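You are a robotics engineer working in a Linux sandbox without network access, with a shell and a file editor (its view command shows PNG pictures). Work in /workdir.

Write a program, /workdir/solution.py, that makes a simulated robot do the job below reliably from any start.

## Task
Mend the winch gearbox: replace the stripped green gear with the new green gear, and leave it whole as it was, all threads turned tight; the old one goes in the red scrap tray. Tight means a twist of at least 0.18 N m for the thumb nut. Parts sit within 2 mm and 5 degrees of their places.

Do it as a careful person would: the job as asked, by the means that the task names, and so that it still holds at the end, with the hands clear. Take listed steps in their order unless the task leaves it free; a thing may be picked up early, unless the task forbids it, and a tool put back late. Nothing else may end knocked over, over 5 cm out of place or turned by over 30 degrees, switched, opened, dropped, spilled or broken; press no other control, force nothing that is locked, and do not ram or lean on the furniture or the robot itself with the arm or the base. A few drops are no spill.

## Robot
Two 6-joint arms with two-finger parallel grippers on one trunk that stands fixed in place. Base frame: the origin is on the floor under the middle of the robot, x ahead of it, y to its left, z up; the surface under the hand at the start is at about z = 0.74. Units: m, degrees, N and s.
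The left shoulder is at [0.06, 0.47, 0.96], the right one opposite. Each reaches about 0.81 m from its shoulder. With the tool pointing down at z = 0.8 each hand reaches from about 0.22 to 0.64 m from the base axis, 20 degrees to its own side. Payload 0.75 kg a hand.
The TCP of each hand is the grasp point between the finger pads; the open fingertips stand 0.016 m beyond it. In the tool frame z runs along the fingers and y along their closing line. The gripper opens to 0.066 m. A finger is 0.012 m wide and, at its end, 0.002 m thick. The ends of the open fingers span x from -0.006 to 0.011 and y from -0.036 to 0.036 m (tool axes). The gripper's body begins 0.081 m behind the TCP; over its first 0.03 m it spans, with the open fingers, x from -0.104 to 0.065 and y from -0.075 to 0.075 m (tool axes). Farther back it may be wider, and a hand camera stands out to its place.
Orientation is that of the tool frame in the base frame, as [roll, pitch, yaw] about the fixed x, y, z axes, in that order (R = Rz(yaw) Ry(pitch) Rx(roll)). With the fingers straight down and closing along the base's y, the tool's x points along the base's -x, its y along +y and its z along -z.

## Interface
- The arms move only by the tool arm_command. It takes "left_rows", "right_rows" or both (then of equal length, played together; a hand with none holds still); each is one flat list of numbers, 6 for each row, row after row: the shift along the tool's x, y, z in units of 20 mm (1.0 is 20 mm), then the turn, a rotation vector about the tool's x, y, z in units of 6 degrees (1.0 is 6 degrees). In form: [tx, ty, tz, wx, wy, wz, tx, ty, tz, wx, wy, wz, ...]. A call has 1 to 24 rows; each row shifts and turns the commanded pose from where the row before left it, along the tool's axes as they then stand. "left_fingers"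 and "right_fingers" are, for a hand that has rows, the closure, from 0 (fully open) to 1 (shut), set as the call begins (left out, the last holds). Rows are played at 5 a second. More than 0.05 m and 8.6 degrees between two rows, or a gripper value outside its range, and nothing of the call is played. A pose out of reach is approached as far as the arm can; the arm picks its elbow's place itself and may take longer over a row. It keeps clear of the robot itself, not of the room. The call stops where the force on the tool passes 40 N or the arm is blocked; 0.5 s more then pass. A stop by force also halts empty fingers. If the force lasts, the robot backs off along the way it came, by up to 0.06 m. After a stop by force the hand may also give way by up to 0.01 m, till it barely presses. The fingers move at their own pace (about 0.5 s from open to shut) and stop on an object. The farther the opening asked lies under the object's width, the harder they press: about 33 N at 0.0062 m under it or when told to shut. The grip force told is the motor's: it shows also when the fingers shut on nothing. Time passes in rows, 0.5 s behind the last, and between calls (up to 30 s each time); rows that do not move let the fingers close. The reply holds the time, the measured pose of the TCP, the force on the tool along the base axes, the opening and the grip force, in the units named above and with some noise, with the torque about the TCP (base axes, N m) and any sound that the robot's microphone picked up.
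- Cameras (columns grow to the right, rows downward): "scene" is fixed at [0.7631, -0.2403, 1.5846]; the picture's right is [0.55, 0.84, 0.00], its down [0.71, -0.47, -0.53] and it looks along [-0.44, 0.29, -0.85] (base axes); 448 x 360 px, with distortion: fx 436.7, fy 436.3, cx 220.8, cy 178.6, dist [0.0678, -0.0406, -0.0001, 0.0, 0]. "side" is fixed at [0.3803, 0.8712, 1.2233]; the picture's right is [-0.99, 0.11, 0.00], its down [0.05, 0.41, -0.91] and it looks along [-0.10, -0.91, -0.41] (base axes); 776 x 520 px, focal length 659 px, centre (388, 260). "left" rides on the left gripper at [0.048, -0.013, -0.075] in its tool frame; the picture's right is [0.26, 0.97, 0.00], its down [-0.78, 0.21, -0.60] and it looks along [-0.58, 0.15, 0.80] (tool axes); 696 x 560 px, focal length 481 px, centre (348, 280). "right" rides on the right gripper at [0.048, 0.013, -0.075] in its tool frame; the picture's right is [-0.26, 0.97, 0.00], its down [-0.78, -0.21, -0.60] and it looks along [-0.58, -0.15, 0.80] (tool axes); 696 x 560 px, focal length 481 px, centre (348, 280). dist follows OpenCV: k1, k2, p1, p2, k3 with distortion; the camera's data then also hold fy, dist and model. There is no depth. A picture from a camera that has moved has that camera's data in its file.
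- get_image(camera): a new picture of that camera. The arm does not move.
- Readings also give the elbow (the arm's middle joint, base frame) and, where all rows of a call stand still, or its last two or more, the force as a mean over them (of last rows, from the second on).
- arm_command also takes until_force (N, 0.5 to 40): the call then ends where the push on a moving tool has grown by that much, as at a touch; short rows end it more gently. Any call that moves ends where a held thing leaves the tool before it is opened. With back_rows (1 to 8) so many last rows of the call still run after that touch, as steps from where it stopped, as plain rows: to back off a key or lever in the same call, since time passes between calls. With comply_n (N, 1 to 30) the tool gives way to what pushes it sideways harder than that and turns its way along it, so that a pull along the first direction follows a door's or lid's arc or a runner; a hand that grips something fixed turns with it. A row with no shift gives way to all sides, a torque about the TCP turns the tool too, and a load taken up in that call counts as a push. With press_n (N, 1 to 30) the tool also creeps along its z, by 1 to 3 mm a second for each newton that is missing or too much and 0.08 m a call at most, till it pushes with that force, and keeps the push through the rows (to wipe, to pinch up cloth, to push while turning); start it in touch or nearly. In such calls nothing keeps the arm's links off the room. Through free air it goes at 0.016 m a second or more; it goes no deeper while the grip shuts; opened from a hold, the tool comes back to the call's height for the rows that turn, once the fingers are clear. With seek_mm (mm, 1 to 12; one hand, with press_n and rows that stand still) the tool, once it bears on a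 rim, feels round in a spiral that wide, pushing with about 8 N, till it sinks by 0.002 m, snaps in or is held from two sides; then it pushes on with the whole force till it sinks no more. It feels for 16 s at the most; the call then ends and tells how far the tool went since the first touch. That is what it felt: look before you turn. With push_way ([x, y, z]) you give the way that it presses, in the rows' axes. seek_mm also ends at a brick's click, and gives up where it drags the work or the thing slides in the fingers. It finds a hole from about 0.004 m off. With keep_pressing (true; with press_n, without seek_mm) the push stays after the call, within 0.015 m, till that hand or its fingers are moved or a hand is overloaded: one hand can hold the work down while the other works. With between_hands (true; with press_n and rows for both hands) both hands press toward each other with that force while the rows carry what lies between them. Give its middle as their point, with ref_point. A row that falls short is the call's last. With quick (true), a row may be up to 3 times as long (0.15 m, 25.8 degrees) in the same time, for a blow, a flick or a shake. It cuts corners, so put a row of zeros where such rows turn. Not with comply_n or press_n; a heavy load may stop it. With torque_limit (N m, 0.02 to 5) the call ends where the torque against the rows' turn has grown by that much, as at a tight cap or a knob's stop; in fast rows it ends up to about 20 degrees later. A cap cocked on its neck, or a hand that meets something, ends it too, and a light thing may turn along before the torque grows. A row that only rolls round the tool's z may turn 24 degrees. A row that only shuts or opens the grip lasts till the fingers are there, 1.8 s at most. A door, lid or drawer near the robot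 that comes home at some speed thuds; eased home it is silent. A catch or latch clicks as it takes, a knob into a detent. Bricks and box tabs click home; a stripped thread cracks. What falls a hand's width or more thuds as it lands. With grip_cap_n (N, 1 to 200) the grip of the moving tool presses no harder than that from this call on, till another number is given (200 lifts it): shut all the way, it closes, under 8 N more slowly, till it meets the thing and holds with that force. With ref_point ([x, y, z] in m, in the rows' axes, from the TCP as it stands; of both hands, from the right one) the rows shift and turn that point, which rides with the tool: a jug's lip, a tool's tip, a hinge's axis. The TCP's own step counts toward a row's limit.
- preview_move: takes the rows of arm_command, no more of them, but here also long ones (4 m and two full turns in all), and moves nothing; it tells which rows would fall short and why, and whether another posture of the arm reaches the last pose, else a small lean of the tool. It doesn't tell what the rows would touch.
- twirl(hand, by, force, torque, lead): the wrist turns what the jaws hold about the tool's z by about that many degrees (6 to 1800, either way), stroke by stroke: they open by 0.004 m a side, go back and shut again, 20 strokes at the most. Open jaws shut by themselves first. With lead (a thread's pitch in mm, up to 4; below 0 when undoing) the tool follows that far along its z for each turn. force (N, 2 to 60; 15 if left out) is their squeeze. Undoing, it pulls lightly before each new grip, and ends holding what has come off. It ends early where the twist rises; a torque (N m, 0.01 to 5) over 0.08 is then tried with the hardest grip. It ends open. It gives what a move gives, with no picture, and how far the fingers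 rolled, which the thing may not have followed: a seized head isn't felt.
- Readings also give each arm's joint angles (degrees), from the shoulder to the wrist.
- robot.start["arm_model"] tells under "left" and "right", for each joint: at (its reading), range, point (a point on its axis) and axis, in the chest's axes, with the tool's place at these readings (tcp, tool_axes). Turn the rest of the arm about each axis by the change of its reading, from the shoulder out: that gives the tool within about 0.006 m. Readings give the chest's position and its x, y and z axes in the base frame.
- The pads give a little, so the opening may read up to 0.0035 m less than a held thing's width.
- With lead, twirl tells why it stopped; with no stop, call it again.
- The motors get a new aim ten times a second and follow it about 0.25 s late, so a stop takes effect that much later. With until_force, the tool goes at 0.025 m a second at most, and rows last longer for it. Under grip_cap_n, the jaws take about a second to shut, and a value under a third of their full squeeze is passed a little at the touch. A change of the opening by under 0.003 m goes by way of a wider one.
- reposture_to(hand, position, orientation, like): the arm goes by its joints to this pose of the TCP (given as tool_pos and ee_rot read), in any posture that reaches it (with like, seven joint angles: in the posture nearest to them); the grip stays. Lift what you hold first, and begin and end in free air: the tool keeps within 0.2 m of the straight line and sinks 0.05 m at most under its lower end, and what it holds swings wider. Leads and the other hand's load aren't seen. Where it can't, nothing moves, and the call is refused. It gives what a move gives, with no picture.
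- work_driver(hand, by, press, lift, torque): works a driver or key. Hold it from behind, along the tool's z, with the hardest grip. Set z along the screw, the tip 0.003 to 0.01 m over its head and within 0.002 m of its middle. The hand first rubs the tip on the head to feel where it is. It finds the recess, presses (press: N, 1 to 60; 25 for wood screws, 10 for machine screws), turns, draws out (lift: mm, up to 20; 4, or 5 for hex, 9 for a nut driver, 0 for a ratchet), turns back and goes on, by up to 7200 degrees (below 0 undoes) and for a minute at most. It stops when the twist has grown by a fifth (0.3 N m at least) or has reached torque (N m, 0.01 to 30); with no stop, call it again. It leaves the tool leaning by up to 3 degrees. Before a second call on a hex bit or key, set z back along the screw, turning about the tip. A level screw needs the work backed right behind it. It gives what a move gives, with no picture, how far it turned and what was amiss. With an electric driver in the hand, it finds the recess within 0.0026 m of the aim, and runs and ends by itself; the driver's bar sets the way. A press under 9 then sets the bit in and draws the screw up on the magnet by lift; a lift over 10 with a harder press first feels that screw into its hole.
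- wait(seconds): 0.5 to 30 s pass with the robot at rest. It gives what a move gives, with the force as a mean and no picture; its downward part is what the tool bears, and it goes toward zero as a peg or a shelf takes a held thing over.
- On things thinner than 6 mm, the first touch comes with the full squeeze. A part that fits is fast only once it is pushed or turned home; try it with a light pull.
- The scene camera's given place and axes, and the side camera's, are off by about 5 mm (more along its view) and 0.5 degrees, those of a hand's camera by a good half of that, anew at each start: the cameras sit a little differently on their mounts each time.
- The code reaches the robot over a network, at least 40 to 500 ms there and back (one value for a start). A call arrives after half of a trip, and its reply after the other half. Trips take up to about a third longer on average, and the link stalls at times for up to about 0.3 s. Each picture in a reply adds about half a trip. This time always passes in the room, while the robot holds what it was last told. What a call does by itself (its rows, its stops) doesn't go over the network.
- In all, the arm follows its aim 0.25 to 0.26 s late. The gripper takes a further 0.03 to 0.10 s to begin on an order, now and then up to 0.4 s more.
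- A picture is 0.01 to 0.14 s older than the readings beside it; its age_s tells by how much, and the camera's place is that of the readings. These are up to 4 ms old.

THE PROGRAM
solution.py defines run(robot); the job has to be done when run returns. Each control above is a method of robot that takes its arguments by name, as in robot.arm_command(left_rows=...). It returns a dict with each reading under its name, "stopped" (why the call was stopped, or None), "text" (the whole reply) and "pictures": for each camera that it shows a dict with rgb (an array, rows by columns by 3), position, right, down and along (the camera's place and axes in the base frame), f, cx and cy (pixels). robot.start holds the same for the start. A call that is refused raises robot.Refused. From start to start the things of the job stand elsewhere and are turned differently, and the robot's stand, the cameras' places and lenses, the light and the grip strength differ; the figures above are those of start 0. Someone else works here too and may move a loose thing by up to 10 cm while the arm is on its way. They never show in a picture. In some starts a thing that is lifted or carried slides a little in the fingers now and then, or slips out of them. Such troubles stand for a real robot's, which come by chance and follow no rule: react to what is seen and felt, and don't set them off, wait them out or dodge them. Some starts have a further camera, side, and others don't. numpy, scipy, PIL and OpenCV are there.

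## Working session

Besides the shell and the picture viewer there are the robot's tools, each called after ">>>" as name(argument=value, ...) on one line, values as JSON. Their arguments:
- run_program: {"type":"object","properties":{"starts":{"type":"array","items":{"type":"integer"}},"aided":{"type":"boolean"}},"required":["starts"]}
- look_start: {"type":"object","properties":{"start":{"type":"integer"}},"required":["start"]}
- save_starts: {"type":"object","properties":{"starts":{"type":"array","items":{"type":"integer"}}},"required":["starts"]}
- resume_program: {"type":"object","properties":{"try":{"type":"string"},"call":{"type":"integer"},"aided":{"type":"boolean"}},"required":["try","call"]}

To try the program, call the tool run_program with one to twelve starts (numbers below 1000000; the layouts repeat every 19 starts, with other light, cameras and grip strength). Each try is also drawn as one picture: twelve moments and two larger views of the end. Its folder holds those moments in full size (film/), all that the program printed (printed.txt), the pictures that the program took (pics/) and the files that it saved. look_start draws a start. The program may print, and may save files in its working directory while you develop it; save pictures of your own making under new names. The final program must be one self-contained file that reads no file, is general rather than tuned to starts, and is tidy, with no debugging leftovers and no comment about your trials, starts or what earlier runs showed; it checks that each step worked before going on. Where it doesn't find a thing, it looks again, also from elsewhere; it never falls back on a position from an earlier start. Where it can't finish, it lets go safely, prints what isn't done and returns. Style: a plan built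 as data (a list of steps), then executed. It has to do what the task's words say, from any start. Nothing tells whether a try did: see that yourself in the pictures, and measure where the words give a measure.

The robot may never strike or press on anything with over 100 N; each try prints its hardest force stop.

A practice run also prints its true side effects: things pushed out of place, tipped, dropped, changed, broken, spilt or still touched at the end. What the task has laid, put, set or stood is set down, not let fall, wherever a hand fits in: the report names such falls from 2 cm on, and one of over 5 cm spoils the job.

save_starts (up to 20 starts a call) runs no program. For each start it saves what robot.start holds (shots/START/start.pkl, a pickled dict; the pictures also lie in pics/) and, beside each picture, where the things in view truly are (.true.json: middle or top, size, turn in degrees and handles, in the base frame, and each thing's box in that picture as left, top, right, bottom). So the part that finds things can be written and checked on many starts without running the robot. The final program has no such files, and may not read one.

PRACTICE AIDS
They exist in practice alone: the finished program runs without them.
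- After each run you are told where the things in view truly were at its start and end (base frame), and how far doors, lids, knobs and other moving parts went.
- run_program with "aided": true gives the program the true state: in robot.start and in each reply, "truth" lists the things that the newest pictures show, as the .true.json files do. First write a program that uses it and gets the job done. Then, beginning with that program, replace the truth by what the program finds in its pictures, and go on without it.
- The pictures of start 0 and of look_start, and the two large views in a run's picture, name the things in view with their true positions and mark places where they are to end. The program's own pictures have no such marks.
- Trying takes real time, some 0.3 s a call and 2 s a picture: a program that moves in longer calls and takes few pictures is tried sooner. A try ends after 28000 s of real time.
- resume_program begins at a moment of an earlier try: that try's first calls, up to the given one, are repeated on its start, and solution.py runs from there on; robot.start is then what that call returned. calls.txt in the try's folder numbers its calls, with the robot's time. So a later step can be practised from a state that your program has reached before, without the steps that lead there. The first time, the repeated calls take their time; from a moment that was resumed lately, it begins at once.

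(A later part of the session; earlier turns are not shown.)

```bash
cd /workdir && cat src/40_arm.py src/50_bench.py
```

```text
# ---------------------------------------------------------------- arms

class Arm:
    """One arm: its calibrated kinematics, and moves that allow for the joints' friction."""
    JOINTS = [0, 1, 3, 4, 5, 6]
    SOFT = np.array([0.36, 0.36, 0.41, 1.5, 0.8, 4.5]) * DEG      # give for each N m
    SAG = np.array([0, -1.25, -0.55, 0, 0, 0]) * DEG              # give under the arm's own weight
    FRICTION = np.array([0.15, 1.0, 0.35, 0.12, 0.18, 0.13]) * DEG
    FELT = np.diag(np.array([0.13, 0.28, 0.3, 0.18, 0.26, 0.3]) * DEG) ** 2
    REACH = 597.0                                                 # from shoulder to wrist, the elbow still bent
    # Calibration: joint offsets, base shift, sag of shoulder and elbow, twist of the camera's mount.
    PRIOR = np.r_[np.array([1.5, 1.0, 1.0, 3.0, 2.0, 3.0]) * DEG, 4, 4, 4, 0.6 * DEG, 0.6 * DEG,
                  3, 3, 3, np.full(3, 0.3 * DEG)]

    def __init__(self, robot, name, values):
        self.robot, self.name, self.values = robot, name, values
        start = robot.start
        model = start["arm_model"][name]
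        chest = np.round(1000 * np.asarray(start["chest position"]))
        self.home = np.array(model["at"])[self.JOINTS] * DEG
        self.limits = np.array(model["range"])[self.JOINTS] * DEG
        self.points = 1000 * np.array(model["point"])[self.JOINTS] + chest
        self.axes = unit(np.array(model["axis"])[self.JOINTS])
        self.home_tool = frame(Rotation.from_matrix(np.array(model["tool_axes"]).T).as_matrix(),
                               1000 * np.array(model["tcp"]) + chest)
        self.shoulder = self.points[1]
        self.side = np.sign(self.shoulder[1])
        self.spin = np.sign(self.axes[5] @ self.home_tool[:3, 2])
        self.mount = inv(self.home_tool) @ View(start["pictures"][name]).pose
        self.nudge = np.zeros(3)
        self.holding = None
        self.take(start)
        self.feel()

    # ---- kinematics

    def chain(self, angles):
        """The tool's pose for these angles, with a point on each joint's axis and that axis."""
        motion, points, axes = np.eye(4), [], []
        for point, axis, turn in zip(self.points, self.axes, angles - self.home):
            points.append(apply(motion, point))
            axes.append(motion[:3, :3] @ axis)
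            motion = motion @ twist(np.r_[0, 0, 0, axis * turn], point)
        return motion @ self.home_tool, np.array(points), np.array(axes)

    def jacobian(self, angles, at=None):
        pose, points, axes = self.chain(angles)
        return np.vstack([np.cross(axes, (pose[:3, 3] if at is None else at) - points).T, axes.T])

    def loads(self, angles):
        """How far the whole arm's and the forearm's weight hang out, against their usual share."""
        upper, fore = np.sin(angles[1] + 0.2), np.sin(angles[1] + angles[2])
        return np.array([0.6 * upper + 0.4 * fore, fore]) - (0.8, 1.0)

    def true_angles(self, angles):
        return angles + self.values[:6] + np.r_[0, self.values[9:11] * self.loads(angles), 0, 0, 0]

    def tool_at(self, angles):
        return shifted(self.chain(self.true_angles(angles))[0], self.values[6:9] + self.nudge)

    def tool(self):
        """Where the tool truly is."""
        return self.tool_at(self.angles)

    def slopes_at(self, angles, point):
        """The twist about a point for each radian of the joints."""
        return self.jacobian(self.true_angles(angles), point - self.values[6:9])

    def camera_in_tool(self):
        return twist(self.values[11:], np.zeros(3)) @ self.mount

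    def camera(self):
        return self.tool() @ self.camera_in_tool()

    def camera_slopes(self, pivot):
        """The camera's twist about pivot for each unit of the calibration values."""
        tool, joints = self.tool(), self.slopes_at(self.angles, pivot)
        mount = lever(pivot - tool[:3, 3]) @ np.kron(np.eye(2), tool[:3, :3])
        return np.c_[joints, np.eye(6)[:, :3], joints[:, 1:3] * self.loads(self.angles), mount]

    def solve(self, pose, seed=None):
        """The joint readings at which the tool truly has that pose, or None."""
        angles = (self.seed_for(pose) if seed is None else seed).copy()
        for _ in range(60):
            now = self.tool_at(angles)
            error = untwist(pose @ inv(now), now[:3, 3])
            if np.abs(error * (1, 1, 1, 200, 200, 200)).max() < 0.01:
                inside = (angles > self.limits[:, 0] + 2 * DEG).all() and (angles < self.limits[:, 1] - 2 * DEG).all()
                return angles if inside else None
            step = np.linalg.lstsq(self.jacobian(self.true_angles(angles)), error, rcond=None)[0]
            angles += step * min(1, 0.25 / np.abs(step).max())
            angles[2] = max(angles[2], 16 * DEG)
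        return None

    def seed_for(self, pose):
        outward = self.outward(pose[:3, 3] - 200 * pose[:3, 2])
        return np.array([-self.side * outward, 25, 80, 0, 70, self.side * self.roll_at(pose)]) * DEG

    def roll_at(self, pose):
        """How far the hand faces to the left of straight out."""
        return wrap(azimuth(np.cross(pose[:3, 1], UP)) - self.outward(pose[:3, 3]))

    def stretch(self, pose):
        """The distance from the shoulder to the wrist with the tool at that pose."""
        return np.linalg.norm(pose[:3, 3] - 200 * pose[:3, 2] - self.shoulder - self.values[6:9])

    def outward(self, point):
        return azimuth(point - self.shoulder)

    def distance(self, point):
        return np.linalg.norm((point - self.shoulder)[:2])

    def leaning(self, pose, point=TIPS):
        """The pose, leaning outward about a point of the tool as far as it must to be in reach."""
        pivot = apply(pose, point)
        for lean in range(46):
            leant = turned(pose, np.cross(heading(self.outward(pivot)), UP) * lean, pivot)
            if self.stretch(leant) < self.REACH:
                return leant
        raise Trouble(f"{np.round(pivot)} is out of the {self.name} hand's reach")

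    def down(self):
        """Straight down, in the axes of the rows."""
        lower = self.angles - np.linalg.solve(self.slopes_at(self.angles, self.tool()[:3, 3]), np.r_[UP, 0, 0, 0])
        return unit((inv(self.chain(self.angles)[0]) @ self.chain(lower)[0])[:3, 3])

    # ---- readings and pictures

    def take(self, reply):
        """Reads a reply; the rounded joint angles are refined by the tool's pose."""
        read = {key[len(self.name) + 1:]: value for key, value in reply.items() if key.startswith(self.name + "_")}
        pose = frame(Rotation.from_euler("xyz", read["ee_rot"], degrees=True).as_matrix(),
                     1000 * np.array(read["tool_pos"]))
        angles = np.array(read["joint angles"])[self.JOINTS] * DEG
        now, weights = self.chain(angles)[0], 1 / np.repeat([0.1, 0.04 * DEG], 3)
        rows = np.vstack([self.jacobian(angles) * weights[:, None], np.eye(6) / (0.035 * DEG)])
        error = np.r_[untwist(pose @ inv(now), now[:3, 3]) * weights, np.zeros(6)]
        self.angles = angles + np.linalg.lstsq(rows, error, rcond=None)[0]
        self.opening, self.squeeze = 1000 * read["width"], read["finger_force"]
        self.force, self.torque = np.array(read["force"]), np.array(read["ft_torque"])
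        self.stopped = reply.get("stopped")

    def weights(self, angles):
        """How heavily each joint is loaded by the arm itself."""
        return np.r_[1, np.maximum(self.loads(angles) + (0.8, 1.0), 0.25), 1, 1, 1]

    def felt_lead(self):
        """How far each joint's command lies ahead of the joint, judged by the motors' torque."""
        _, points, axes = self.chain(self.angles)
        torques = np.cross(axes, points[4] - points) @ self.force / 1000 + axes @ self.torque
        return self.SAG * self.weights(self.angles) - self.SOFT * torques

    def feel(self, command=None):
        """Keeps track of the command, which is never told: by the rows sent, if any, and by the torques."""
        slopes, doubt = self.jacobian(self.angles, self.shoulder), self.FELT
        if command is None:
            self.lead, self.slack = self.felt_lead(), np.zeros(6)
        else:
            doubt = np.linalg.solve(slopes, np.linalg.solve(slopes, self.lead_doubt).T) + self.FELT / 100
            gain = doubt @ np.linalg.inv(doubt + self.FELT)
            change = gain @ (self.felt_lead() - command + self.angles)
            self.lead, self.slack, doubt = command - self.angles + change, self.slack + change, doubt - gain @ doubt
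        self.lead_doubt = slopes @ doubt @ slopes.T

    def band(self, angles):
        """The middle and the half width of the leads at which each joint sticks."""
        return self.SAG * self.weights(angles) + self.slack, self.FRICTION * self.weights(angles)

    def picture(self):
        """A new picture from this hand."""
        return self.place_view(View(self.robot.get_image(camera=self.name)["pictures"][self.name]))

    def place_view(self, view):
        """Gives the view the camera's calibrated pose and masks the fingers."""
        view.pose = self.camera()
        view.free[:] = 1
        view.mask_fingers(inv(self.camera_in_tool()), self.opening)
        return view

    # ---- moves

    def send(self, rows, command, opening=None, **options):
        """Plays rows that end at this joint command; tells whether all were played."""
        if opening is not None:
            options[self.name + "_fingers"] = float(np.clip(1 - opening / 66, 0, 1))
        for first in range(0, len(rows), 24):
            flat = [float(value) for row in rows[first:first + 24] for value in row / (20, 20, 20, *[6 * DEG] * 3)]
            self.take(self.robot.arm_command(**{self.name + "_rows": flat}, **options))
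            if self.stopped:
                break
        self.feel(None if self.stopped else command)
        return not self.stopped

    def play(self, commands, **options):
        """Sends joint commands as rows."""
        poses = [self.chain(command)[0] for command in [self.angles + self.lead] + commands]
        rows = []
        for a, b in zip(poses, poses[1:]):
            whole = untwist(inv(a) @ b, np.zeros(3))
            pieces = int(max(np.linalg.norm(whole[:3]) / 48, np.linalg.norm(whole[3:]) / DEG / 8.4)) + 1
            rows += [np.r_[rot(-whole[3:] * piece / pieces) @ whole[:3], whole[3:]] / pieces for piece in range(pieces)]
        return self.send(rows, commands[-1], **options)

    def follow(self, path, rest=0, free=True, **options):
        """Takes the joints through these angles, leading each by its friction.

        What a fine move leaves over is allowed for in the next, if free tells that nothing was in its way.
        """
        fine = np.abs(path[-1] - self.angles).max() < 8 * DEG
        self.slack *= fine
        middle, half = self.band(self.angles)
        commands, last, ways, sides = [], self.angles, np.zeros(6), np.clip((self.lead - middle) / half, -1, 1)
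        for angles in path:
            ways = np.where(np.abs(angles - last) > 0.012 * DEG, np.sign(angles - last), ways)
            middle, half = self.band(angles)
            lead = middle + half * np.where(ways, ways, sides)
            if not commands and np.abs(lead - self.lead).max() > 0.4 * DEG:
                commands.append(last + lead)
            commands.append(angles + lead)
            last = angles
        if not self.play(commands + commands[-1:] * rest, **options):
            raise Trouble(f"the {self.name} hand was stopped")
        if free and fine:
            middle, half = self.band(self.angles)
            change = np.clip((self.lead - middle - half * ways) * np.abs(ways), -0.6 * DEG, 0.6 * DEG)
            self.slack = np.clip(self.slack + 0.5 * change, -0.9 * DEG, 0.9 * DEG)

    def path_to(self, poses, pace, swing=7.0):
        """Joint angles along straight lines through these poses, at up to pace mm and swing degrees a row."""
        path, angles, start = [], self.angles, self.tool()
        for pose in poses:
            end = self.solve(pose)
            if end is None:
                raise Trouble(f"the {self.name} hand cannot reach {np.round(pose[:3, 3])}")
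            whole = untwist(pose @ inv(start), start[:3, 3])
            turn = max(np.linalg.norm(whole[3:]), abs(end[5] - angles[5])) / DEG
            rows = int(1.25 * max(np.linalg.norm(whole[:3]) / pace, turn / swing)) + 1
            shares = np.arange(1, rows + 1) / rows
            for share in 0.5 * shares + 0.25 * (1 - np.cos(np.pi * shares)):
                blend = angles + share * (end - angles)
                solved = self.solve(frame(self.tool_at(blend)[:3, :3], start[:3, 3] + share * whole[:3]), blend)
                path.append(blend if solved is None else solved)
            angles, start = end, pose
        return path

    def go(self, *poses, pace=None, rest=1, **options):
        """Moves through free air."""
        self.follow(self.path_to(poses, pace or (22 if self.holding else 36)), rest, **options)

    def miss(self, pose, point=TIPS):
        """How far a point of the tool is from where that pose would have it."""
        return apply(pose, point) - apply(self.tool(), point)

    def aim(self, pose, point=TIPS, within=0.8, height=1.5, turn=3.0):
        """Corrects what a move left over, by the wrist where it can; tells whether the tool is nearly there."""
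        for tries_left in range(5, -1, -1):
            miss = np.r_[self.miss(pose, point), rotvec((pose @ inv(self.tool()))[:3, :3])[2]]
            high, beside = abs(miss[2]) > height, np.linalg.norm(miss[:2])
            if not tries_left or (beside < within and not high and abs(miss[3]) < turn * DEG):
                return beside < within + 1.5 and abs(miss[2]) < height + 1.5
            slopes = self.slopes_at(self.angles, apply(self.tool(), point))[[0, 1, 2, 5]]
            rows, joints = ([0, 1, 2, 3], [1, 3, 4, 5]) if high else ([0, 1, 3], [3, 4, 5])
            step = np.zeros(6)
            step[joints] = np.linalg.solve(slopes[rows][:, joints], miss[rows])
            tilted = (self.tool_at(self.angles + step) @ inv(pose))[2, 2] < np.cos(1.5 * DEG)
            whole = self.solve(pose, self.angles) if tilted else None
            self.follow([self.angles + step if whole is None else whole], rest=1)

    def sink(self, by):
        """Goes slowly down; where something is in the way, the soft joints press on it."""
        self.go(shifted(self.tool(), -UP * by), pace=2.5, free=False)

    def press(self, force, point, turns=(0, 0), circle=0.0, **options):
        """Presses straight down, while a point of the tool turns about the vertical or goes round a small circle."""
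        down = self.down()
        rows = [np.r_[0, 0, 0, down * turn / 6] for turn in turns]
        if circle:
            across = unit(np.cross(down, Y))
            ring = [circle * min(k / 10, 1, (20 - k) / 2) * rot(down * k * 45 * DEG) @ across for k in range(21)]
            rows = [np.r_[step / 20, 0, 0, 0] for step in np.diff(ring, axis=0)]
        self.take(self.robot.arm_command(**{self.name + "_rows": np.ravel(rows).tolist()}, press_n=force,
                                         push_way=down.tolist(), ref_point=(point / 1000).tolist(), **options))
        self.feel()

    def turn(self, by, pivot, rise=0.0):
        """Turns the hand to the left about the vertical: by the wrist alone unless the hand leans."""
        start = self.tool()
        if tilt(start, -UP) < 12:
            count, axis = int(abs(by) / 23.5) + 1, -np.eye(6)[5] * by * DEG
            if not self.send([axis / count] * count, self.angles + self.lead + self.spin * axis):
                raise Trouble(f"the {self.name} hand was stopped")
        else:
            path = [self.angles]
            for share in np.linspace(0, 1, int(abs(by) / 6) + 3)[1:]:
                path.append(self.solve(shifted(turned(start, UP * by * share, pivot), UP * rise * share), path[-1]))
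                if path[-1] is None:
                    raise Trouble(f"the {self.name} hand cannot swing that far")
            self.follow(path[1:], free=False)

    def fingers(self, opening):
        """Sets the opening and waits for the fingers."""
        self.send([np.zeros(6)], self.angles + self.lead, opening)

# ---------------------------------------------------------------- the bench: what is where

class Bench:
    """Knows where the arms and the parts are.

    One Kalman filter holds both arms' calibration and the place (x, y, yaw) of the gearbox, which stands loose.
    """
    SCATTER = spread(0.3, 0.14)       # what the calibration leaves unexplained

    def __init__(self, robot):
        self.robot = robot
        self.state = np.zeros(37)
        self.covariance = np.diag(np.r_[Arm.PRIOR, Arm.PRIOR, 0, 0, 0] ** 2)
        self.slots = {"left": slice(0, 17), "right": slice(17, 34)}
        self.arms = [Arm(robot, name, self.state[slot]) for name, slot in self.slots.items()]
        self.parts = make_parts()
        self.tray = self.parts["scrap tray"]
        self.bare, self.mapped, self.table_edge = np.zeros(GRID.shape[:2]), np.zeros(GRID.shape[:2]), 0.0

    # ---- places

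    @property
    def box(self):
        return upright((*self.state[34:36], TABLE), self.state[36] / DEG)

    def seat(self, part):
        return self.box @ part.seat

    def holder(self, part):
        return part.hand.tool() if part.hand else self.box if part.mounted else np.eye(4)

    def pose_of(self, part):
        return self.holder(part) @ part.place

    def put(self, part, pose, hand=None, mounted=False):
        """Notes where a part is and what it moves with."""
        for arm in self.arms:
            arm.holding = part if arm is hand else None if arm.holding is part else arm.holding
        part.hand, part.mounted = hand, mounted
        part.place = inv(self.holder(part)) @ pose

    def off_seat(self, part):
        """The part's pose against its seat."""
        return inv(self.seat(part)) @ self.pose_of(part)

    def rise(self, part):
        return self.off_seat(part)[2, 3]

    def known(self, but=None):
        return [part for part in self.parts.values() if part.place is not None and part is not but]

    def nearest_arm(self, pose):
        return min(self.arms, key=lambda arm: arm.distance(pose[:3, 3]))

    # ---- the filter

    def doubt_box(self, shift, turn):
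        self.covariance[34:, 34:] += np.diag([shift, shift, turn * DEG]) ** 2

    def update(self, mismatch, noise):
        """Iterated Kalman update; mismatch() gives measured minus expected, and its slopes by the state."""
        before = self.state.copy()
        for _ in range(3):
            error, slopes = mismatch()
            gain = self.covariance @ slopes.T @ np.linalg.inv(slopes @ self.covariance @ slopes.T + noise)
            self.state[:] = before + gain @ (error + slopes @ (self.state - before))
        kept = np.eye(37) - gain @ slopes
        self.covariance = kept @ self.covariance @ kept.T + gain @ noise @ gain.T

    def learn_mount(self, arm, view):
        """Finds how the camera sits on the gripper from the fingers' outlines."""
        view.free[:] = 1
        six, information, share = fit_fingers(view, inv(arm.mount), arm.opening)
        say("mount", arm.name, six[:3], "share %.2f" % share)
        if share > 0.45:
            noise = np.linalg.inv(information + np.diag([0.01] * 3 + [100] * 3)) + spread(0.15, 0.05)
            self.update(lambda: (-six - arm.values[11:], np.eye(37)[self.slots[arm.name]][11:]), 3 * noise)

    def sight_slopes(self, arm, pivot):
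        """The camera's twist against the gearbox for each unit of the state."""
        slopes = np.zeros((6, 37))
        slopes[:, self.slots[arm.name]] = arm.camera_slopes(pivot)
        slopes[:, 34:] = -lever(pivot - self.box[:3, 3])[:, [0, 1, 5]]
        return slopes

    # ---- reading pictures

    def in_camera(self, view, parts):
        return [(part, inv(view.pose) @ self.pose_of(part)) for part in parts]

    def fit_box(self, arm, view, pivot, doubt, without=None):
        """Lays the gearbox on a hand's picture; doubt is the covariance of its twist about pivot, in the room."""
        fixed = [part for part in self.known(without) if part.mounted]
        others = [part for part in self.known() if part.hand is arm or part is without]
        axes = np.kron(np.eye(2), view.pose[:3, :3])
        return Fit(view, self.in_camera(view, fixed), self.in_camera(view, others), apply(inv(view.pose), pivot),
                   axes.T @ doubt @ axes).run()

    def box_rise(self, arm, view, point):
        """How far the gearbox is off the table at that point."""
        fit = self.fit_box(arm, view, point, spread((3, 3, 8), (1, 2.5, 1), self.box[:3, :3]))
        note("box rise " + arm.name, view, fit, untwist(view.pose @ fit.motion @ inv(view.pose), point))
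        return (apply(view.pose @ fit.motion @ inv(view.pose), point) - point)[2]

    def sight(self, arm, view, without=None):
        """Fits the gearbox in a hand's picture and updates the filter; tells whether it was seen well."""
        along = np.clip(apply(inv(self.box), arm.tool()[:3, 3])[0], -100, 100)
        pivot, axes = apply(self.box, (along, 0, 80)), np.kron(np.eye(2), view.pose[:3, :3])
        slopes = self.sight_slopes(arm, pivot)
        fit = self.fit_box(arm, view, pivot, slopes @ self.covariance @ slopes.T + 4 * self.SCATTER, without)
        note("sight " + arm.name, view, fit, untwist(view.pose @ inv(fit.motion) @ inv(view.pose), pivot))
        if fit.score < 0.3 or fit.count < 50:
            return False
        seen = inv(self.box) @ view.pose @ inv(fit.motion)
        noise = np.linalg.inv(axes @ fit.information @ axes.T / 4 + 1e-6 * np.eye(6)) + self.SCATTER

        def mismatch():
            return untwist(self.box @ seen @ inv(arm.camera()), pivot), self.sight_slopes(arm, pivot)

        arm.nudge = np.zeros(3)
        error = mismatch()[0]
        surprise = error @ np.linalg.solve(slopes @ self.covariance @ slopes.T + noise, error)
        say("      surprise %.1f" % surprise, "box", self.state[34:36], "%.1f" % (self.state[36] / DEG))
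        if surprise > 80:
            return False
        self.update(mismatch, noise)
        arm.nudge = (self.SCATTER @ np.linalg.solve(noise, mismatch()[0]))[:3]
        arm.place_view(view)
        return True

    def measure(self, view, part, guess, shift, turn):
        """Fits one part near a guess of its pose; gives the pose and how well it suits the picture."""
        pose = inv(view.pose) @ guess
        others = [other for other in self.known(part) if other.seat is not None]
        pivot, doubt = apply(pose, UP * part.height / 2), spread(shift, turn, pose[:3, :3])
        fit = Fit(view, [(part, pose)], self.in_camera(view, others), pivot, doubt).run(teeth=False)
        found = view.pose @ fit.motion @ pose
        note("measure " + part.name, view, fit, untwist(found @ inv(guess), apply(guess, UP * part.height / 2)))
        return found, fit.score * min(fit.count / 40, 1)

    def guesses(self, view, part):
        """Poses at which a picture may show a loose part."""
        if part is self.tray:
            return find_tray(view)
        if not part.round:
            return find_bar(view, part)
        size = np.pi * part.radius ** 2
        return [upright(middle - UP * part.height / 3) for middle, area
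                in blobs(view, part.colour, TABLE + part.height / 3) if 0.3 * size < area < 3 * size]

    def taken(self, part, pose):
        """Tells whether a part's twin is known to be at that pose."""
        return any(apart(pose, self.pose_of(other)) < part.radius for other in self.known(part)
                   if other.colour == part.colour and other.width == part.width)

    def search(self, view, part, near):
        """Looks for a loose part all over a hand's picture; gives its pose or None."""
        guesses = sorted(self.guesses(view, part), key=lambda guess: apart(guess, near))[:5]
        for guess in [part.place] * (near is part.place) + guesses:
            pose = self.measure(view, part, guess, 8, 9 if part.width and part.round else 2)[0]
            turns = [upright((0, 0, 0), yaw) for yaw in range(0, 360, 30 if part.worn else 360)]
            pose, score = max((self.measure(view, part, pose @ turn, 2, 3 if part.round else 1) for turn in turns),
                              key=lambda found: found[1])
            if score > 0.27 and abs(pose[2, 3] - TABLE - 12) < 25 and not self.taken(part, pose):
                return pose
        return None

    def map_table(self, view):
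        bare, seen = bare_table(view)
        self.bare += bare * seen
        self.mapped += seen
        note_map(self, view, bare, seen)

    # ---- choosing grips and spots

    def awkwardness(self, arm, part, tools, rise):
        """For each pose of the tool, how hard it is to hold a part there and rise higher; inf if out of reach."""
        stretches = np.array([max(arm.stretch(tool), arm.stretch(shifted(tool, UP * rise))) for tool in tools])
        rolls = np.abs([arm.roll_at(tool) for tool in tools])
        costs = rolls / 45 + np.maximum(stretches - 578, 0) / 5 + np.array([tilt(tool, -UP) for tool in tools]) / 8
        costs[(stretches > arm.REACH - 3) | (rolls > 140)] = np.inf
        usable = np.isfinite(costs)
        if usable.any():
            hand = hand_points(part.width + 14)
            points = np.vstack([apply(tool, hand) for tool in np.array(tools)[usable]])
            for other in self.known(part):
                gaps = other.gap(apply(inv(self.pose_of(other)), points)).reshape(-1, len(hand)).min(1)
                costs[usable] += np.maximum(8 - gaps, 0) ** 2 / 10
            costs[usable] += np.maximum(TABLE + 2 - points[:, 2].reshape(-1, len(hand)).min(1), 0) ** 2
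        return costs

    def headroom(self, part, pose):
        """How far above that pose the hand must be able to take the part."""
        return part.post - part.seat[2, 3] + 25 if apart(pose, self.seat(part)) < 5 else 30

    def choose_grip(self, arm, part, poses, leans=range(0, 28, 3)):
        """The grip on a part at the first pose that serves the others too, and its cost."""
        best = (np.inf, None)
        for lean in leans:
            if lean / 6 < best[0]:
                grips = [part.grip(yaw, lean) for yaw in part.yaws]
                costs = [self.awkwardness(arm, part, [pose @ grip for grip in grips], self.headroom(part, pose))
                         for pose in poses]
                best = min(best, (lean / 6 + np.min(costs, 1).sum(), grips[costs[0].argmin()]), key=lambda b: b[0])
        return best

    def choose_yaw(self, part, pose):
        """The turn about its own axis at which the held part is best brought to that pose."""
        turns = [upright((0, 0, 0), yaw) for yaw in part.yaws]
        tools = [pose @ turn @ inv(part.place) for turn in turns]
        costs = self.awkwardness(part.hand, part, tools, self.headroom(part, pose) - 15)
        if np.isinf(costs.min()):
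            raise Trouble(f"the {part.name} does not get there as it is held")
        return turns[costs.argmin()]

    def free_spots(self, part, arms):
        """Poses on the bare table, with room round them and handy for these arms, the best first."""
        free = (self.bare > 0.55 * self.mapped) & (GRID[..., 0] > self.table_edge)
        gaps = {other: other.gap(apply(inv(self.pose_of(other)), GRID.reshape(-1, 3))).reshape(free.shape)
                for other in self.known(part)}
        gaps[self.tray] = np.abs(apply(inv(self.tray.place), GRID)).max(2) - 60
        free &= np.min(list(gaps.values()), 0) > 4
        room = 4 * cv2.distanceTransform(np.pad(free, 1).astype(np.uint8), cv2.DIST_L2, 3)[1:-1, 1:-1]
        from_box = gaps[self.parts["case"]]
        costs = from_box / 120 + np.maximum(80 - from_box, 0) / 15 + np.maximum(300 - GRID[..., 0], 0) / 15
        costs += np.maximum(GRID[..., 0] - self.table_edge - 130, 0) * np.abs(GRID[..., 1]) / 10000
        for arm in arms:
            distance = np.linalg.norm((GRID - arm.shoulder)[..., :2], axis=2)
            costs += (np.maximum(distance - 480, 0) / 70) ** 2 + np.maximum(290 - distance, 0) / 12
        spots = []
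        for yaw in (0,) if part.round else range(0, 180, 15):
            line = np.zeros((61, 61), np.uint8)
            end = np.round(heading(yaw)[1::-1] * (0 if part.round else part.length / 4)).astype(int)
            cv2.line(line, (30 - end).tolist(), (30 + end).tolist(), 1)
            space = cv2.erode(room, line, borderValue=0) - part.radius
            total = np.where(space > 10, costs + np.maximum(55 - space, 0) / 8, np.inf)[::4, ::4].ravel()
            spots += [(total[cell], upright(GRID[::4, ::4].reshape(-1, 3)[cell], yaw))
                      for cell in total.argsort()[:30] if np.isfinite(total[cell])]
        return [spot for _, spot in sorted(spots, key=lambda item: item[0])]
```

```bash
cd /workdir && cat src/60_look.py src/90_plan.py
```

```text
# ---------------------------------------------------------------- getting about and looking

class Lookout(Bench):
    """Moves the hands about and keeps the bench up to date by looking."""
    CARRY = TABLE + 114.0             # height of the lowest point of the hand and its load on the way
    PLAY = 2.6                        # a part that seems less high than this over its seat is down

    def raised(self, arm, pose):
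        """The pose, lifted to carrying height if it is lower."""
        points = np.vstack([TIPS] + ([apply(arm.holding.place, arm.holding.corners)] if arm.holding else []))
        return shifted(pose, UP * max(self.CARRY - apply(pose, points)[:, 2].min(), 0))

    def park(self, arm):
        spot = frame(hand_down(0), arm.shoulder + (250, 0, 50))
        if np.linalg.norm((arm.tool() - spot)[:3, 3]) > 40:
            self.travel(arm, spot, alone=False)

    def travel(self, arm, pose, alone=True, **options):
        """Takes the hand to a pose: up, across and down, the other hand being out of the way."""
        for other in self.arms:
            if alone and other is not arm:
                self.park(other)
        now, way = arm.tool(), []
        if apart(pose, now) > 15 or np.linalg.norm(rotvec((pose @ inv(now))[:3, :3])) > 12 * DEG:
            way = [arm.leaning(self.raised(arm, end)) for end in (now, pose)
                   if self.raised(arm, end)[2, 3] > end[2, 3] + 4]
        arm.go(*way, pose, **options)

    def view_of(self, arm, point, distance=280, turn=0.0, lean=0.0):
        """Takes a picture in which the point lies between the fingertips, or beyond what they hold."""
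        ray = unit(np.array([-0.5, 0.14 * arm.side, 0.86]))
        if arm.holding:
            ray, distance, turn = rot(-Y * 20 * DEG) @ ray, distance + 50, 70 * arm.side
        straight = hand_down(arm.outward(point) + turn, lean)
        axis = np.cross(heading(arm.outward(point)), UP) * DEG
        for extra in range(0, 50, 2):
            rotation, way = rot(axis * extra) @ straight, rot(axis * extra / 2) @ straight @ ray
            pose = self.raised(arm, frame(rotation, point - distance * way - rotation @ arm.mount[:3, 3]))
            if arm.stretch(pose) < arm.REACH - 8:
                break
        self.travel(arm, pose, opening=None if arm.holding else 66)
        return arm.picture()

    def fixed_views(self):
        """New pictures from the cameras that stand in the room."""
        for name in ("scene", "side"):
            if name in self.robot.start["pictures"]:
                yield View(self.robot.get_image(camera=name)["pictures"][name])

    def overviews(self):
        """Pictures of the whole table, the cheapest first."""
        yield from self.fixed_views()
        for arm in self.arms:
            self.park(arm)
        yield from self.fixed_views()
        for aside in (60, 260, 460):
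            for arm in self.arms:
                yield self.view_of(arm, np.array([400, aside * arm.side, TABLE]), 380)

    def find_box(self, arm=None):
        """Finds the gearbox anew."""
        for view in self.overviews():
            pose = find_gearbox(view, self.parts.values())
            for _ in range(2):
                if pose is not None:
                    self.state[34:] = *pose[:2, 3], azimuth(pose[:3, 0]) * DEG
                    self.covariance[34:], self.covariance[:, 34:] = 0, 0
                    self.doubt_box(14, 6)
                    viewer = arm or self.nearest_arm(pose)
                    close = self.view_of(viewer, apply(pose, UP * 60), 260)
                    if self.sight(viewer, close):
                        return
                    pose = find_gearbox(close, self.parts.values())
        raise Trouble("the gearbox is not to be seen")

    def look(self, arm, without=None, view=None):
        """Brings the gearbox's place up to date by a picture of it; gives that picture."""
        view = view or arm.picture()
        for shift, turn in ((1.5, 0.7), (8, 4)):
            self.doubt_box(shift, turn)
            if self.sight(arm, view, without):
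                return view
        raise Moved("the gearbox is no longer where it was")

    def calibrate(self, arm):
        """Gets to know an arm by looking at the gearbox from several sides."""
        good = 0
        for along, distance, turn, lean in ((0, 250, 0, 0), (-50, 200, 60, 12), (50, 200, -60, 12), (0, 180, 0, 0),
                                            (0, 220, 30, 0), (0, 220, -30, 0)):
            if good < 4:
                view = self.view_of(arm, apply(self.box, (along, 0, 70)), distance, turn, lean)
                self.learn_mount(arm, view)
                good += self.sight(arm, arm.place_view(view))
                self.map_table(view)
        if good < 3:
            raise Trouble(f"the {arm.name} camera does not show the gearbox well")

    def survey(self):
        """Finds the gearbox, the tray and the bare table, and calibrates the arms."""
        for arm in self.arms:
            self.learn_mount(arm, View(self.robot.start["pictures"][arm.name]))
        self.find_box()
        for arm in sorted(self.arms, key=lambda arm: arm.distance(self.box[:3, 3])):
            self.calibrate(arm)
            for aside in (140, 330, 500):
                self.map_table(self.view_of(arm, np.array([390, aside * arm.side, TABLE]), 360))
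        self.locate(self.tray)
        standing = np.vstack([apply(self.pose_of(part), part.corners) for part in (self.parts["case"], self.tray)])
        self.table_edge = find_table_edge(View(self.robot.start["pictures"]["scene"]), standing[:, 0].min())

    def likely_places(self, part):
        """Where to look for a loose part, the likeliest first."""
        last = part.place
        if last is not None:
            yield last
        if part.colour not in (None, "black"):
            for view in self.fixed_views():
                for middle, area in blobs(view, part.colour, TABLE + 15)[:4]:
                    pose = upright(middle - UP * 15)
                    if 0.6 < area / part.radius ** 2 < 8 and apart(pose, self.box) > 70 and not self.taken(part, pose):
                        yield pose
        if last is not None:
            for angle in range(0, 360, 90):
                yield shifted(last, 110 * heading(angle))
        for aside in (80, -80, 240, -240, 400, -400, 560, -560):
            yield upright((400, aside, TABLE))

    def locate(self, part):
        """Finds a loose part with a hand's camera."""
        for near in self.likely_places(part):
            at = np.r_[max(near[0, 3], 300), near[1, 3], TABLE]
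            pose = self.search(self.view_of(self.nearest_arm(near), at), part, near)
            if pose is not None:
                return self.put(part, pose)
        raise Trouble(f"the {part.name} is not to be seen")

    def check_hold(self, part, view):
        """Measures how a part sits in the fingers."""
        arm = part.hand
        if arm.opening < part.width - 5:
            raise Trouble(f"the {part.name} is not in the fingers")
        for shift, turn in ((1.5, 2.5), (4, 8)):
            pose, score = self.measure(view, part, self.pose_of(part), shift, turn)
            if score > 0.3:
                self.put(part, pose, arm)
                say("      in hand", part.place[:3, 3], part.place[:3, 2] / DEG, "open %.1f" % arm.opening, rel(self, part))
                return
        raise Trouble(f"the {part.name} does not show in the fingers")

    def check_mounted(self, part, view):
        """Measures how a part sits on its post, if it is there; tells whether it is down on its seat."""
        pose, score = self.measure(view, part, self.pose_of(part), (1, 1, 3), 1.5)
        found = score > 0.25 and apart(pose, self.seat(part)) < 3
        self.put(part, pose if found else self.pose_of(part), mounted=found)
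        say("      mounted", found, rel(self, part))
        if found and self.rise(part) < self.PLAY:
            part.place = upright(part.seat[:3, 3], azimuth(part.place[:3, 0]))
        return found and self.rise(part) < self.PLAY

    def inspect(self, part):
        """Looks whether a part that was lost or let go over the gearbox is on its post."""
        arm, yaw = self.nearest_arm(self.seat(part)), azimuth(self.off_seat(part)[:3, 0])
        view = self.look(arm, part, self.view_of(arm, self.seat(part)[:3, 3], 190))
        found = [self.measure(view, part, self.seat(part) @ upright(UP * rise, yaw), (1, 1, 3), 1.5)
                 for rise in range(0, int(part.post - part.seat[2, 3]) + 3, 8)]
        self.put(part, max(found, key=lambda item: item[1] * (apart(item[0], self.seat(part)) < 3))[0])
        return self.check_mounted(part, view)

# ---------------------------------------------------------------- the plan

PLAN = [
    ("look the bench over", Mechanic.survey, None),
    ("find the", Mechanic.locate, "new gear"),
    ("unscrew the", Mechanic.unscrew, "drum-end nut"),
    ("unscrew the", Mechanic.unscrew, "motor-end nut"),
    ("take off the", Mechanic.take_off, "bridge bar"),
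    ("take off the", Mechanic.take_off, "drum gear"),
    ("scrap the", Mechanic.scrap, "stripped gear"),
    ("fit the", Mechanic.fit, "new gear"),
    ("fit the", Mechanic.fit, "drum gear"),
    ("fit the", Mechanic.fit, "bridge bar"),
    ("screw on the", Mechanic.screw_on, "motor-end nut"),
    ("screw on the", Mechanic.screw_on, "drum-end nut"),
    ("take the hands away", Mechanic.stand_clear, None),
]
TRIES = 8


def wording(step):
    return f"{step[0]} {step[2] or ''}".strip()


def carry_out(mechanic, step):
    """Does a step, trying again after a mishap; tells whether it worked."""
    _, action, name = step
    mishap = None
    for _ in range(TRIES):
        try:
            if mishap:
                mechanic.recover(mishap)
            action(mechanic, *([mechanic.parts[name]] if name else []))
            return True
        except (Trouble, mechanic.robot.Refused) as trouble:
            print(f"{wording(step)}: {trouble}")
            say("TROUBLE", wording(step), trouble, "| call", mechanic.robot._n)
            mishap = trouble
    return False


def run(robot):
    mechanic = Mechanic(robot)
    for index, step in enumerate(PLAN):
        if not carry_out(mechanic, step):
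            print("Not done:", "; ".join(wording(step) for step in PLAN[index:-1]))
            carry_out(mechanic, PLAN[-1])
            return
    print("The gearbox is mended.")
```

```bash
cd /workdir && cat src/70_work.py
```

```text
# ---------------------------------------------------------------- the work

class Mechanic(Lookout):
    """The steps of the job. Each takes things as it finds them, so it can be tried again."""
    PITCH = 1.25                      # of the studs' thread
    THREAD = 7.1                      # how far a nut rises before it comes off
    TIGHT = 0.38                      # N m by the wrist's reading, which holds some friction

    # ---- taking and putting down

    def close_on(self, arm, part):
        arm.fingers(0)
        say("      shut %.1f" % arm.opening, "F", arm.force)
        if abs(arm.opening - part.width + 1) > 3.5:
            arm.fingers(part.width + 14)
            raise Trouble(f"the fingers missed the {part.name}")

    def reach_for(self, arm, part, tool):
        """Brings the open fingers round a part, looking on the way; tool() is the pose that they are to have."""
        for _ in range(3):
            above = arm.leaning(shifted(tool(), UP * 32))
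            self.travel(arm, above, opening=part.width + 26)
            if part.mounted:
                self.look(arm)
            else:
                pose, score = self.measure(arm.picture(), part, part.place, 3, 4 if part.round else 1.5)
                if score < 0.27:
                    raise Trouble(f"the {part.name} is no longer where it was")
                self.put(part, pose)
            if apart(above, tool()) < 6:
                near = arm.leaning(shifted(tool(), UP * (part.bite + 6)))
                arm.go(near, pace=8, opening=part.width + 16)
                if arm.aim(near, within=2, height=4):
                    arm.go(tool(), pace=5)
                    if arm.aim(tool(), within=1, height=2, turn=3 if part.round else 0.6):
                        return
                say("      not there", arm.miss(tool()), "F", arm.force)
        raise Trouble(f"the fingers do not get round the {part.name}")

    def lift(self, arm, part):
        """Lifts what the fingers have closed on; tells whether it came free of the gearbox."""
        mounted, place, start = part.mounted, part.place, arm.tool()
        way = max(part.post - part.seat[2, 3] - self.rise(part), 0) + 18 if mounted else 35
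        self.put(part, self.pose_of(part), arm)
        if mounted:
            arm.go(arm.leaning(shifted(start, UP * 16)), pace=3)
            view = arm.picture()
            if self.box_rise(arm, view, self.seat(part)[:3, 3]) > 5:
                arm.go(start, pace=2, free=False)
                self.put(part, self.box @ place, mounted=True)
                return False
        if way > 20:
            arm.go(arm.leaning(shifted(start, UP * way)), pace=5)
            view = arm.picture()
        self.check_hold(part, view)
        return True

    def take(self, arm, part, grip):
        if grip is None:
            raise Trouble(f"the {part.name} is out of reach")
        say("take", part.name, arm.name, "lean %.0f roll %.0f" % (tilt(grip, -UP), arm.roll_at(self.pose_of(part) @ grip)), self.pose_of(part)[:3, 3], "tilt %.0f" % tilt(self.pose_of(part)))
        self.reach_for(arm, part, lambda: self.pose_of(part) @ grip)
        self.close_on(arm, part)
        if not self.lift(arm, part):
            raise Trouble(f"the {part.name} sticks in the gearbox")

    def pick_up(self, part, goal=None):
        """Takes a part so that it can be brought to goal, by way of the table if no arm reaches both."""
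        if part.hand:
            return
        if not part.mounted:
            self.locate(part)
        poses = [self.pose_of(part)] + ([] if goal is None else [goal])
        (cost, grip), arm = min(((self.choose_grip(arm, part, poses), arm) for arm in self.arms),
                                key=lambda option: option[0][0])
        say("choice", part.name, arm.name, "cost %.1f" % cost)
        giver, taker, relays = self.nearest_arm(poses[0]), self.nearest_arm(poses[-1]), [(np.inf, None, None)]
        if cost > 10 and giver is not taker:
            for rank, spot in enumerate(self.free_spots(part, self.arms)[:30]):
                first, handing = self.choose_grip(giver, part, [poses[0], spot])
                relays.append((rank / 8 + first + self.choose_grip(taker, part, [spot, goal])[0], handing, spot))
        total, handing, spot = min(relays, key=lambda relay: relay[0])
        say("relay", "%.1f" % total, None if spot is None else spot[:2, 3])
        if total + 6 < cost:
            self.take(giver, part, handing)
            self.set_down(part, spot)
            return self.pick_up(part, goal)
        if grip is None:
            (cost, grip), arm = self.choose_grip(giver, part, poses, range(28, 56, 3)), giver
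        self.take(arm, part, grip)

    def let_go(self, part, mounted=False):
        """Opens the fingers and draws the hand up from the part."""
        arm = part.hand or self.nearest_arm(self.pose_of(part))
        self.put(part, self.pose_of(part), mounted=mounted)
        arm.fingers(part.width + 14)
        arm.go(arm.leaning(shifted(arm.tool(), UP * 35)), pace=8)
        arm.fingers(part.width + 30)

    def set_down(self, part, spot):
        """Sets the held part down on a spot of the table, or in the tray."""
        arm, pose = part.hand, spot @ self.choose_yaw(part, spot)
        self.travel(arm, arm.leaning(shifted(pose, UP * 42) @ inv(part.place)))
        view = arm.picture()
        self.check_hold(part, view)
        if self.in_tray(spot):
            seen, score = self.measure(view, self.tray, self.tray.place, 6, 3)
            if score < 0.2 or apart(seen, spot) > 22:
                raise Trouble("the scrap tray is no longer where it was")
        arm.go(arm.leaning(shifted(pose, UP * 6) @ inv(part.place), part.place[:3, 3]), pace=6)
        arm.sink(self.pose_of(part)[2, 3] - pose[2, 3] + 5)
        height = self.pose_of(part)[2, 3] - pose[2, 3]
        say("      set down", part.name, pose[:3, 3], "height %.1f" % height, "F", arm.force)
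        if height > 7:
            self.mapped += 9 * (np.linalg.norm(GRID - pose[:3, 3], axis=2) < part.radius)
            raise Trouble(f"something is in the way under the {part.name}")
        self.let_go(part)
        found, score = self.measure(arm.picture(), part, part.place, 2, 2)
        if score < 0.27:
            raise Trouble(f"the {part.name} did not stay where it was put")
        self.put(part, found)

    def put_aside(self, part):
        """Sets the held part down on the bare table."""
        if part.hand:
            spots = self.free_spots(part, [part.hand])
            if not spots:
                raise Trouble(f"there is no room for the {part.name}")
            self.set_down(part, spots[0])

    # ---- the bar and the gears

    def take_off(self, part):
        if part.mounted:
            self.pick_up(part)
        self.put_aside(part)

    def in_tray(self, pose):
        return np.abs(apply(inv(self.tray.place), pose[:3, 3])).max() < 40

    def scrap(self, part):
        """Takes a part out and sets it down in the scrap tray."""
        for _ in range(3):
            self.locate(self.tray)
            if not part.mounted and not part.hand:
                self.locate(part)
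                if self.in_tray(self.pose_of(part)):
                    return
            self.pick_up(part, self.tray.place)
            self.set_down(part, shifted(levelled(self.tray.place), UP * (TABLE + 4 - self.tray.place[2, 3])))
        raise Trouble(f"the {part.name} is not in the tray")

    def present(self, part, turn):
        """Sets the held part on the top of its post, turned so about its axis."""
        arm, top = part.hand, part.post - part.seat[2, 3]

        def above(height):
            return arm.leaning(self.seat(part) @ shifted(turn, UP * height) @ inv(part.place), part.place[:3, 3])

        for _ in range(4):
            if apart(self.pose_of(part), self.seat(part)) > 7 or self.rise(part) > top + 20:
                self.travel(arm, above(top + 28))
                self.check_hold(part, self.look(arm))
            if apart(self.pose_of(part), self.seat(part)) < 7:
                self.travel(arm, above(top + 5), pace=5)
                self.check_hold(part, self.look(arm))
                there = arm.aim(above(top + 4), part.place[:3, 3], within=0.8, height=2.8, turn=3 if part.round else 0.3)
                say("      aimed", there, rel(self, part))
                if there:
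                    arm.sink(self.rise(part) - top + 3)
                    say("      touched", rel(self, part), "F", arm.force)
                    return
        raise Trouble(f"the {part.name} does not get over its post")

    def thread_on(self, part):
        """Feels the held part onto its post, or the bar onto both its studs."""
        arm, top = part.hand, part.post - part.seat[2, 3]
        for _ in range(3):
            self.present(part, self.choose_yaw(part, self.seat(part)))
            if not part.round:
                arm.press(4, part.place[:3, 3], circle=2.2)
            elif self.rise(part) > top - 2.5:
                arm.press(5, part.place[:3, 3], seek_mm=4)
            say("      sought", rel(self, part), "F", arm.force)
            self.check_hold(part, self.look(arm))
            if self.rise(part) < (top - 1.8 if part.round else 7):
                return
            arm.go(arm.leaning(shifted(arm.tool(), UP * (top + 22 - self.rise(part)))), pace=4)
        raise Trouble(f"the {part.name} does not go onto its post")

    def fit(self, part):
        """Puts a gear on its axle or the bar on its studs."""
        if part.mounted and self.rise(part) < self.PLAY:
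            return
        self.pick_up(part, self.seat(part))
        self.thread_on(part)
        arm, low = part.hand, 1.8
        if self.rise(part) > 10:
            arm.sink(self.rise(part) - 4)
            say("      sunk", rel(self, part))
        for force in (5, 5, 8, 11):
            if self.rise(part) < low:
                arm.sink(4)
            elif part.toothed:
                arm.press(force, part.place[:3, 3], turns=[2] * 4 + [-2] * 8 + [2] * 4)
            else:
                arm.press(force, part.place[:3, 3], circle=1.2)
            say("      pressed", rel(self, part), "F", arm.force)
            self.check_hold(part, self.look(arm))
            if self.rise(part) < low:
                break
        if self.rise(part) > 12:
            raise Trouble(f"the {part.name} does not go down its post")
        self.let_go(part, mounted=True)
        if not self.check_mounted(part, self.look(arm, without=part)):
            raise Trouble(f"the {part.name} is not down on its seat")

    # ---- the nuts

    def stroke_for(self, arm, nut):
        """The lean of the grip on a nut, and how far the hand can turn it to either side of straight out."""
        at = self.seat(nut)[:3, 3]
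        if arm.distance(at) < 600:
            return 0, 155
        halves = [half for half in range(15, 80, 5) for side in (-1, 1)
                  if arm.stretch(frame(at=at + 7 * UP) @ nut.grip(arm.outward(at) + side * half, 26)) > arm.REACH - 4]
        if halves[:1] == [15]:
            raise Trouble(f"the {nut.name} is out of reach")
        return 26, min(halves + [80]) - 5

    def grip_nut(self, arm, nut, way):
        """Grips a nut on its stud for a stroke to the left (way 1) or right; gives the stroke's angle."""
        lean, half = self.stroke_for(arm, nut)

        def tool():
            at = self.pose_of(nut)[:3, 3]
            return arm.leaning(frame(at=at) @ nut.grip(arm.outward(at) - way * half, lean))

        if np.linalg.norm(arm.miss(tool())) < 8 and abs(tilt(arm.tool(), -UP) - lean) < 8:
            arm.fingers(nut.width + 14)
            arm.turn(-way * half - arm.roll_at(arm.tool()), self.seat(nut)[:3, 3])
        else:
            self.reach_for(arm, nut, tool)
        pose, score = self.measure(self.look(arm, without=nut), nut, self.pose_of(nut), (0.4, 0.4, 1.5), 0.5)
        higher = (inv(self.seat(nut)) @ pose)[2, 3] - self.rise(nut)
        say("      rise %.2f seen %+.2f" % (self.rise(nut), higher), "miss", arm.miss(tool()))
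        if score < 0.2:
            self.put(nut, pose)
            raise Trouble(f"the {nut.name} is not on its stud")
        nut.place = shifted(nut.place, UP * (higher - np.clip(higher, -2, 2)))
        if not arm.aim(tool(), within=1.2, height=2):
            raise Trouble(f"the fingers do not get round the {nut.name}")
        self.close_on(arm, nut)
        return 2 * half

    def turn_nut(self, arm, nut, by):
        rise = self.PITCH * by / 360
        arm.turn(by, self.seat(nut)[:3, 3], rise)
        nut.place = shifted(nut.place, UP * rise)
        say("      turned %d rise %.2f" % (by, self.rise(nut)), "T", arm.torque, "roll T %.2f" % (arm.torque @ arm.tool()[:3, 2]), "F", arm.force)

    def unscrew(self, nut):
        """Turns a nut off its stud and sets it down on the table."""
        arm = self.nearest_arm(self.seat(nut))
        for _ in range(40):
            if not nut.mounted:
                return self.put_aside(nut)
            self.turn_nut(arm, nut, self.grip_nut(arm, nut, 1))
            if self.rise(nut) > self.THREAD - 0.3:
                nut.place = shifted(nut.seat, UP * (self.THREAD - 0.3))
                self.lift(arm, nut)
        raise Trouble(f"the {nut.name} does not come off")

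    def start_nut(self, nut):
        """Fetches a nut, sets it on its stud and gives it the first stroke."""
        arm = self.nearest_arm(self.seat(nut))
        lean, half = self.stroke_for(arm, nut)
        if nut.hand and (nut.hand is not arm or abs(tilt(nut.place, -UP) - lean) > 10):
            self.put_aside(nut)
        if not nut.hand:
            self.locate(nut)
            self.take(arm, nut, self.choose_grip(arm, nut, [nut.place], [lean])[1])
        self.present(nut, upright((0, 0, 0), half - arm.roll_at(self.seat(nut) @ inv(nut.place))))
        self.put(nut, shifted(self.seat(nut), UP * self.THREAD), mounted=True)
        self.turn_nut(arm, nut, -2 * half)

    def screw_on(self, nut):
        """Turns a nut down its stud until it is tight."""
        if not nut.mounted:
            self.start_nut(nut)
        arm = self.nearest_arm(self.seat(nut))
        for _ in range(45):
            left, firm = self.grip_nut(arm, nut, -1), 0
            while left > 1:
                step = min(left, 5 if firm else max(15, (self.rise(nut) - 0.6) / self.PITCH * 360))
                self.turn_nut(arm, nut, -step)
                left, torque = left - step, abs(arm.torque @ arm.tool()[:3, 2])
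                firm = firm + (torque > 0.2) if torque > 0.15 else 0
                if self.rise(nut) < 2 and (torque > self.TIGHT or firm > 8):
                    self.let_go(nut, mounted=True)
                    if self.check_mounted(nut, self.look(arm, without=nut)):
                        return
                    raise Trouble(f"the {nut.name} is tight before it is down")
        raise Trouble(f"the {nut.name} does not get tight")

    # ---- after a mishap, and at the end

    def recover(self, trouble):
        """Takes the hands up from the work, and finds out what they have lost and where the gearbox is."""
        lost = []
        for arm in self.arms:
            part = arm.holding
            if part:
                arm.fingers(0)
            if part and arm.opening < part.width - 5:
                self.put(part, self.pose_of(part))
                lost.append(part)
            if not arm.holding and arm.opening < 36:
                arm.fingers(arm.opening + 12)
            arm.go(arm.leaning(self.raised(arm, shifted(arm.tool(), UP * 5))), pace=5)
        if isinstance(trouble, Moved):
            self.find_box()
        for part in lost:
            if apart(part.place, self.seat(part)) < 15:
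                self.inspect(part)
            if not part.mounted:
                self.put(part, upright((*part.place[:2, 3], TABLE), azimuth(part.place[:3, 0])))

    def stand_clear(self):
        for arm in self.arms:
            if arm.holding:
                self.put_aside(arm.holding)
            self.park(arm)
```

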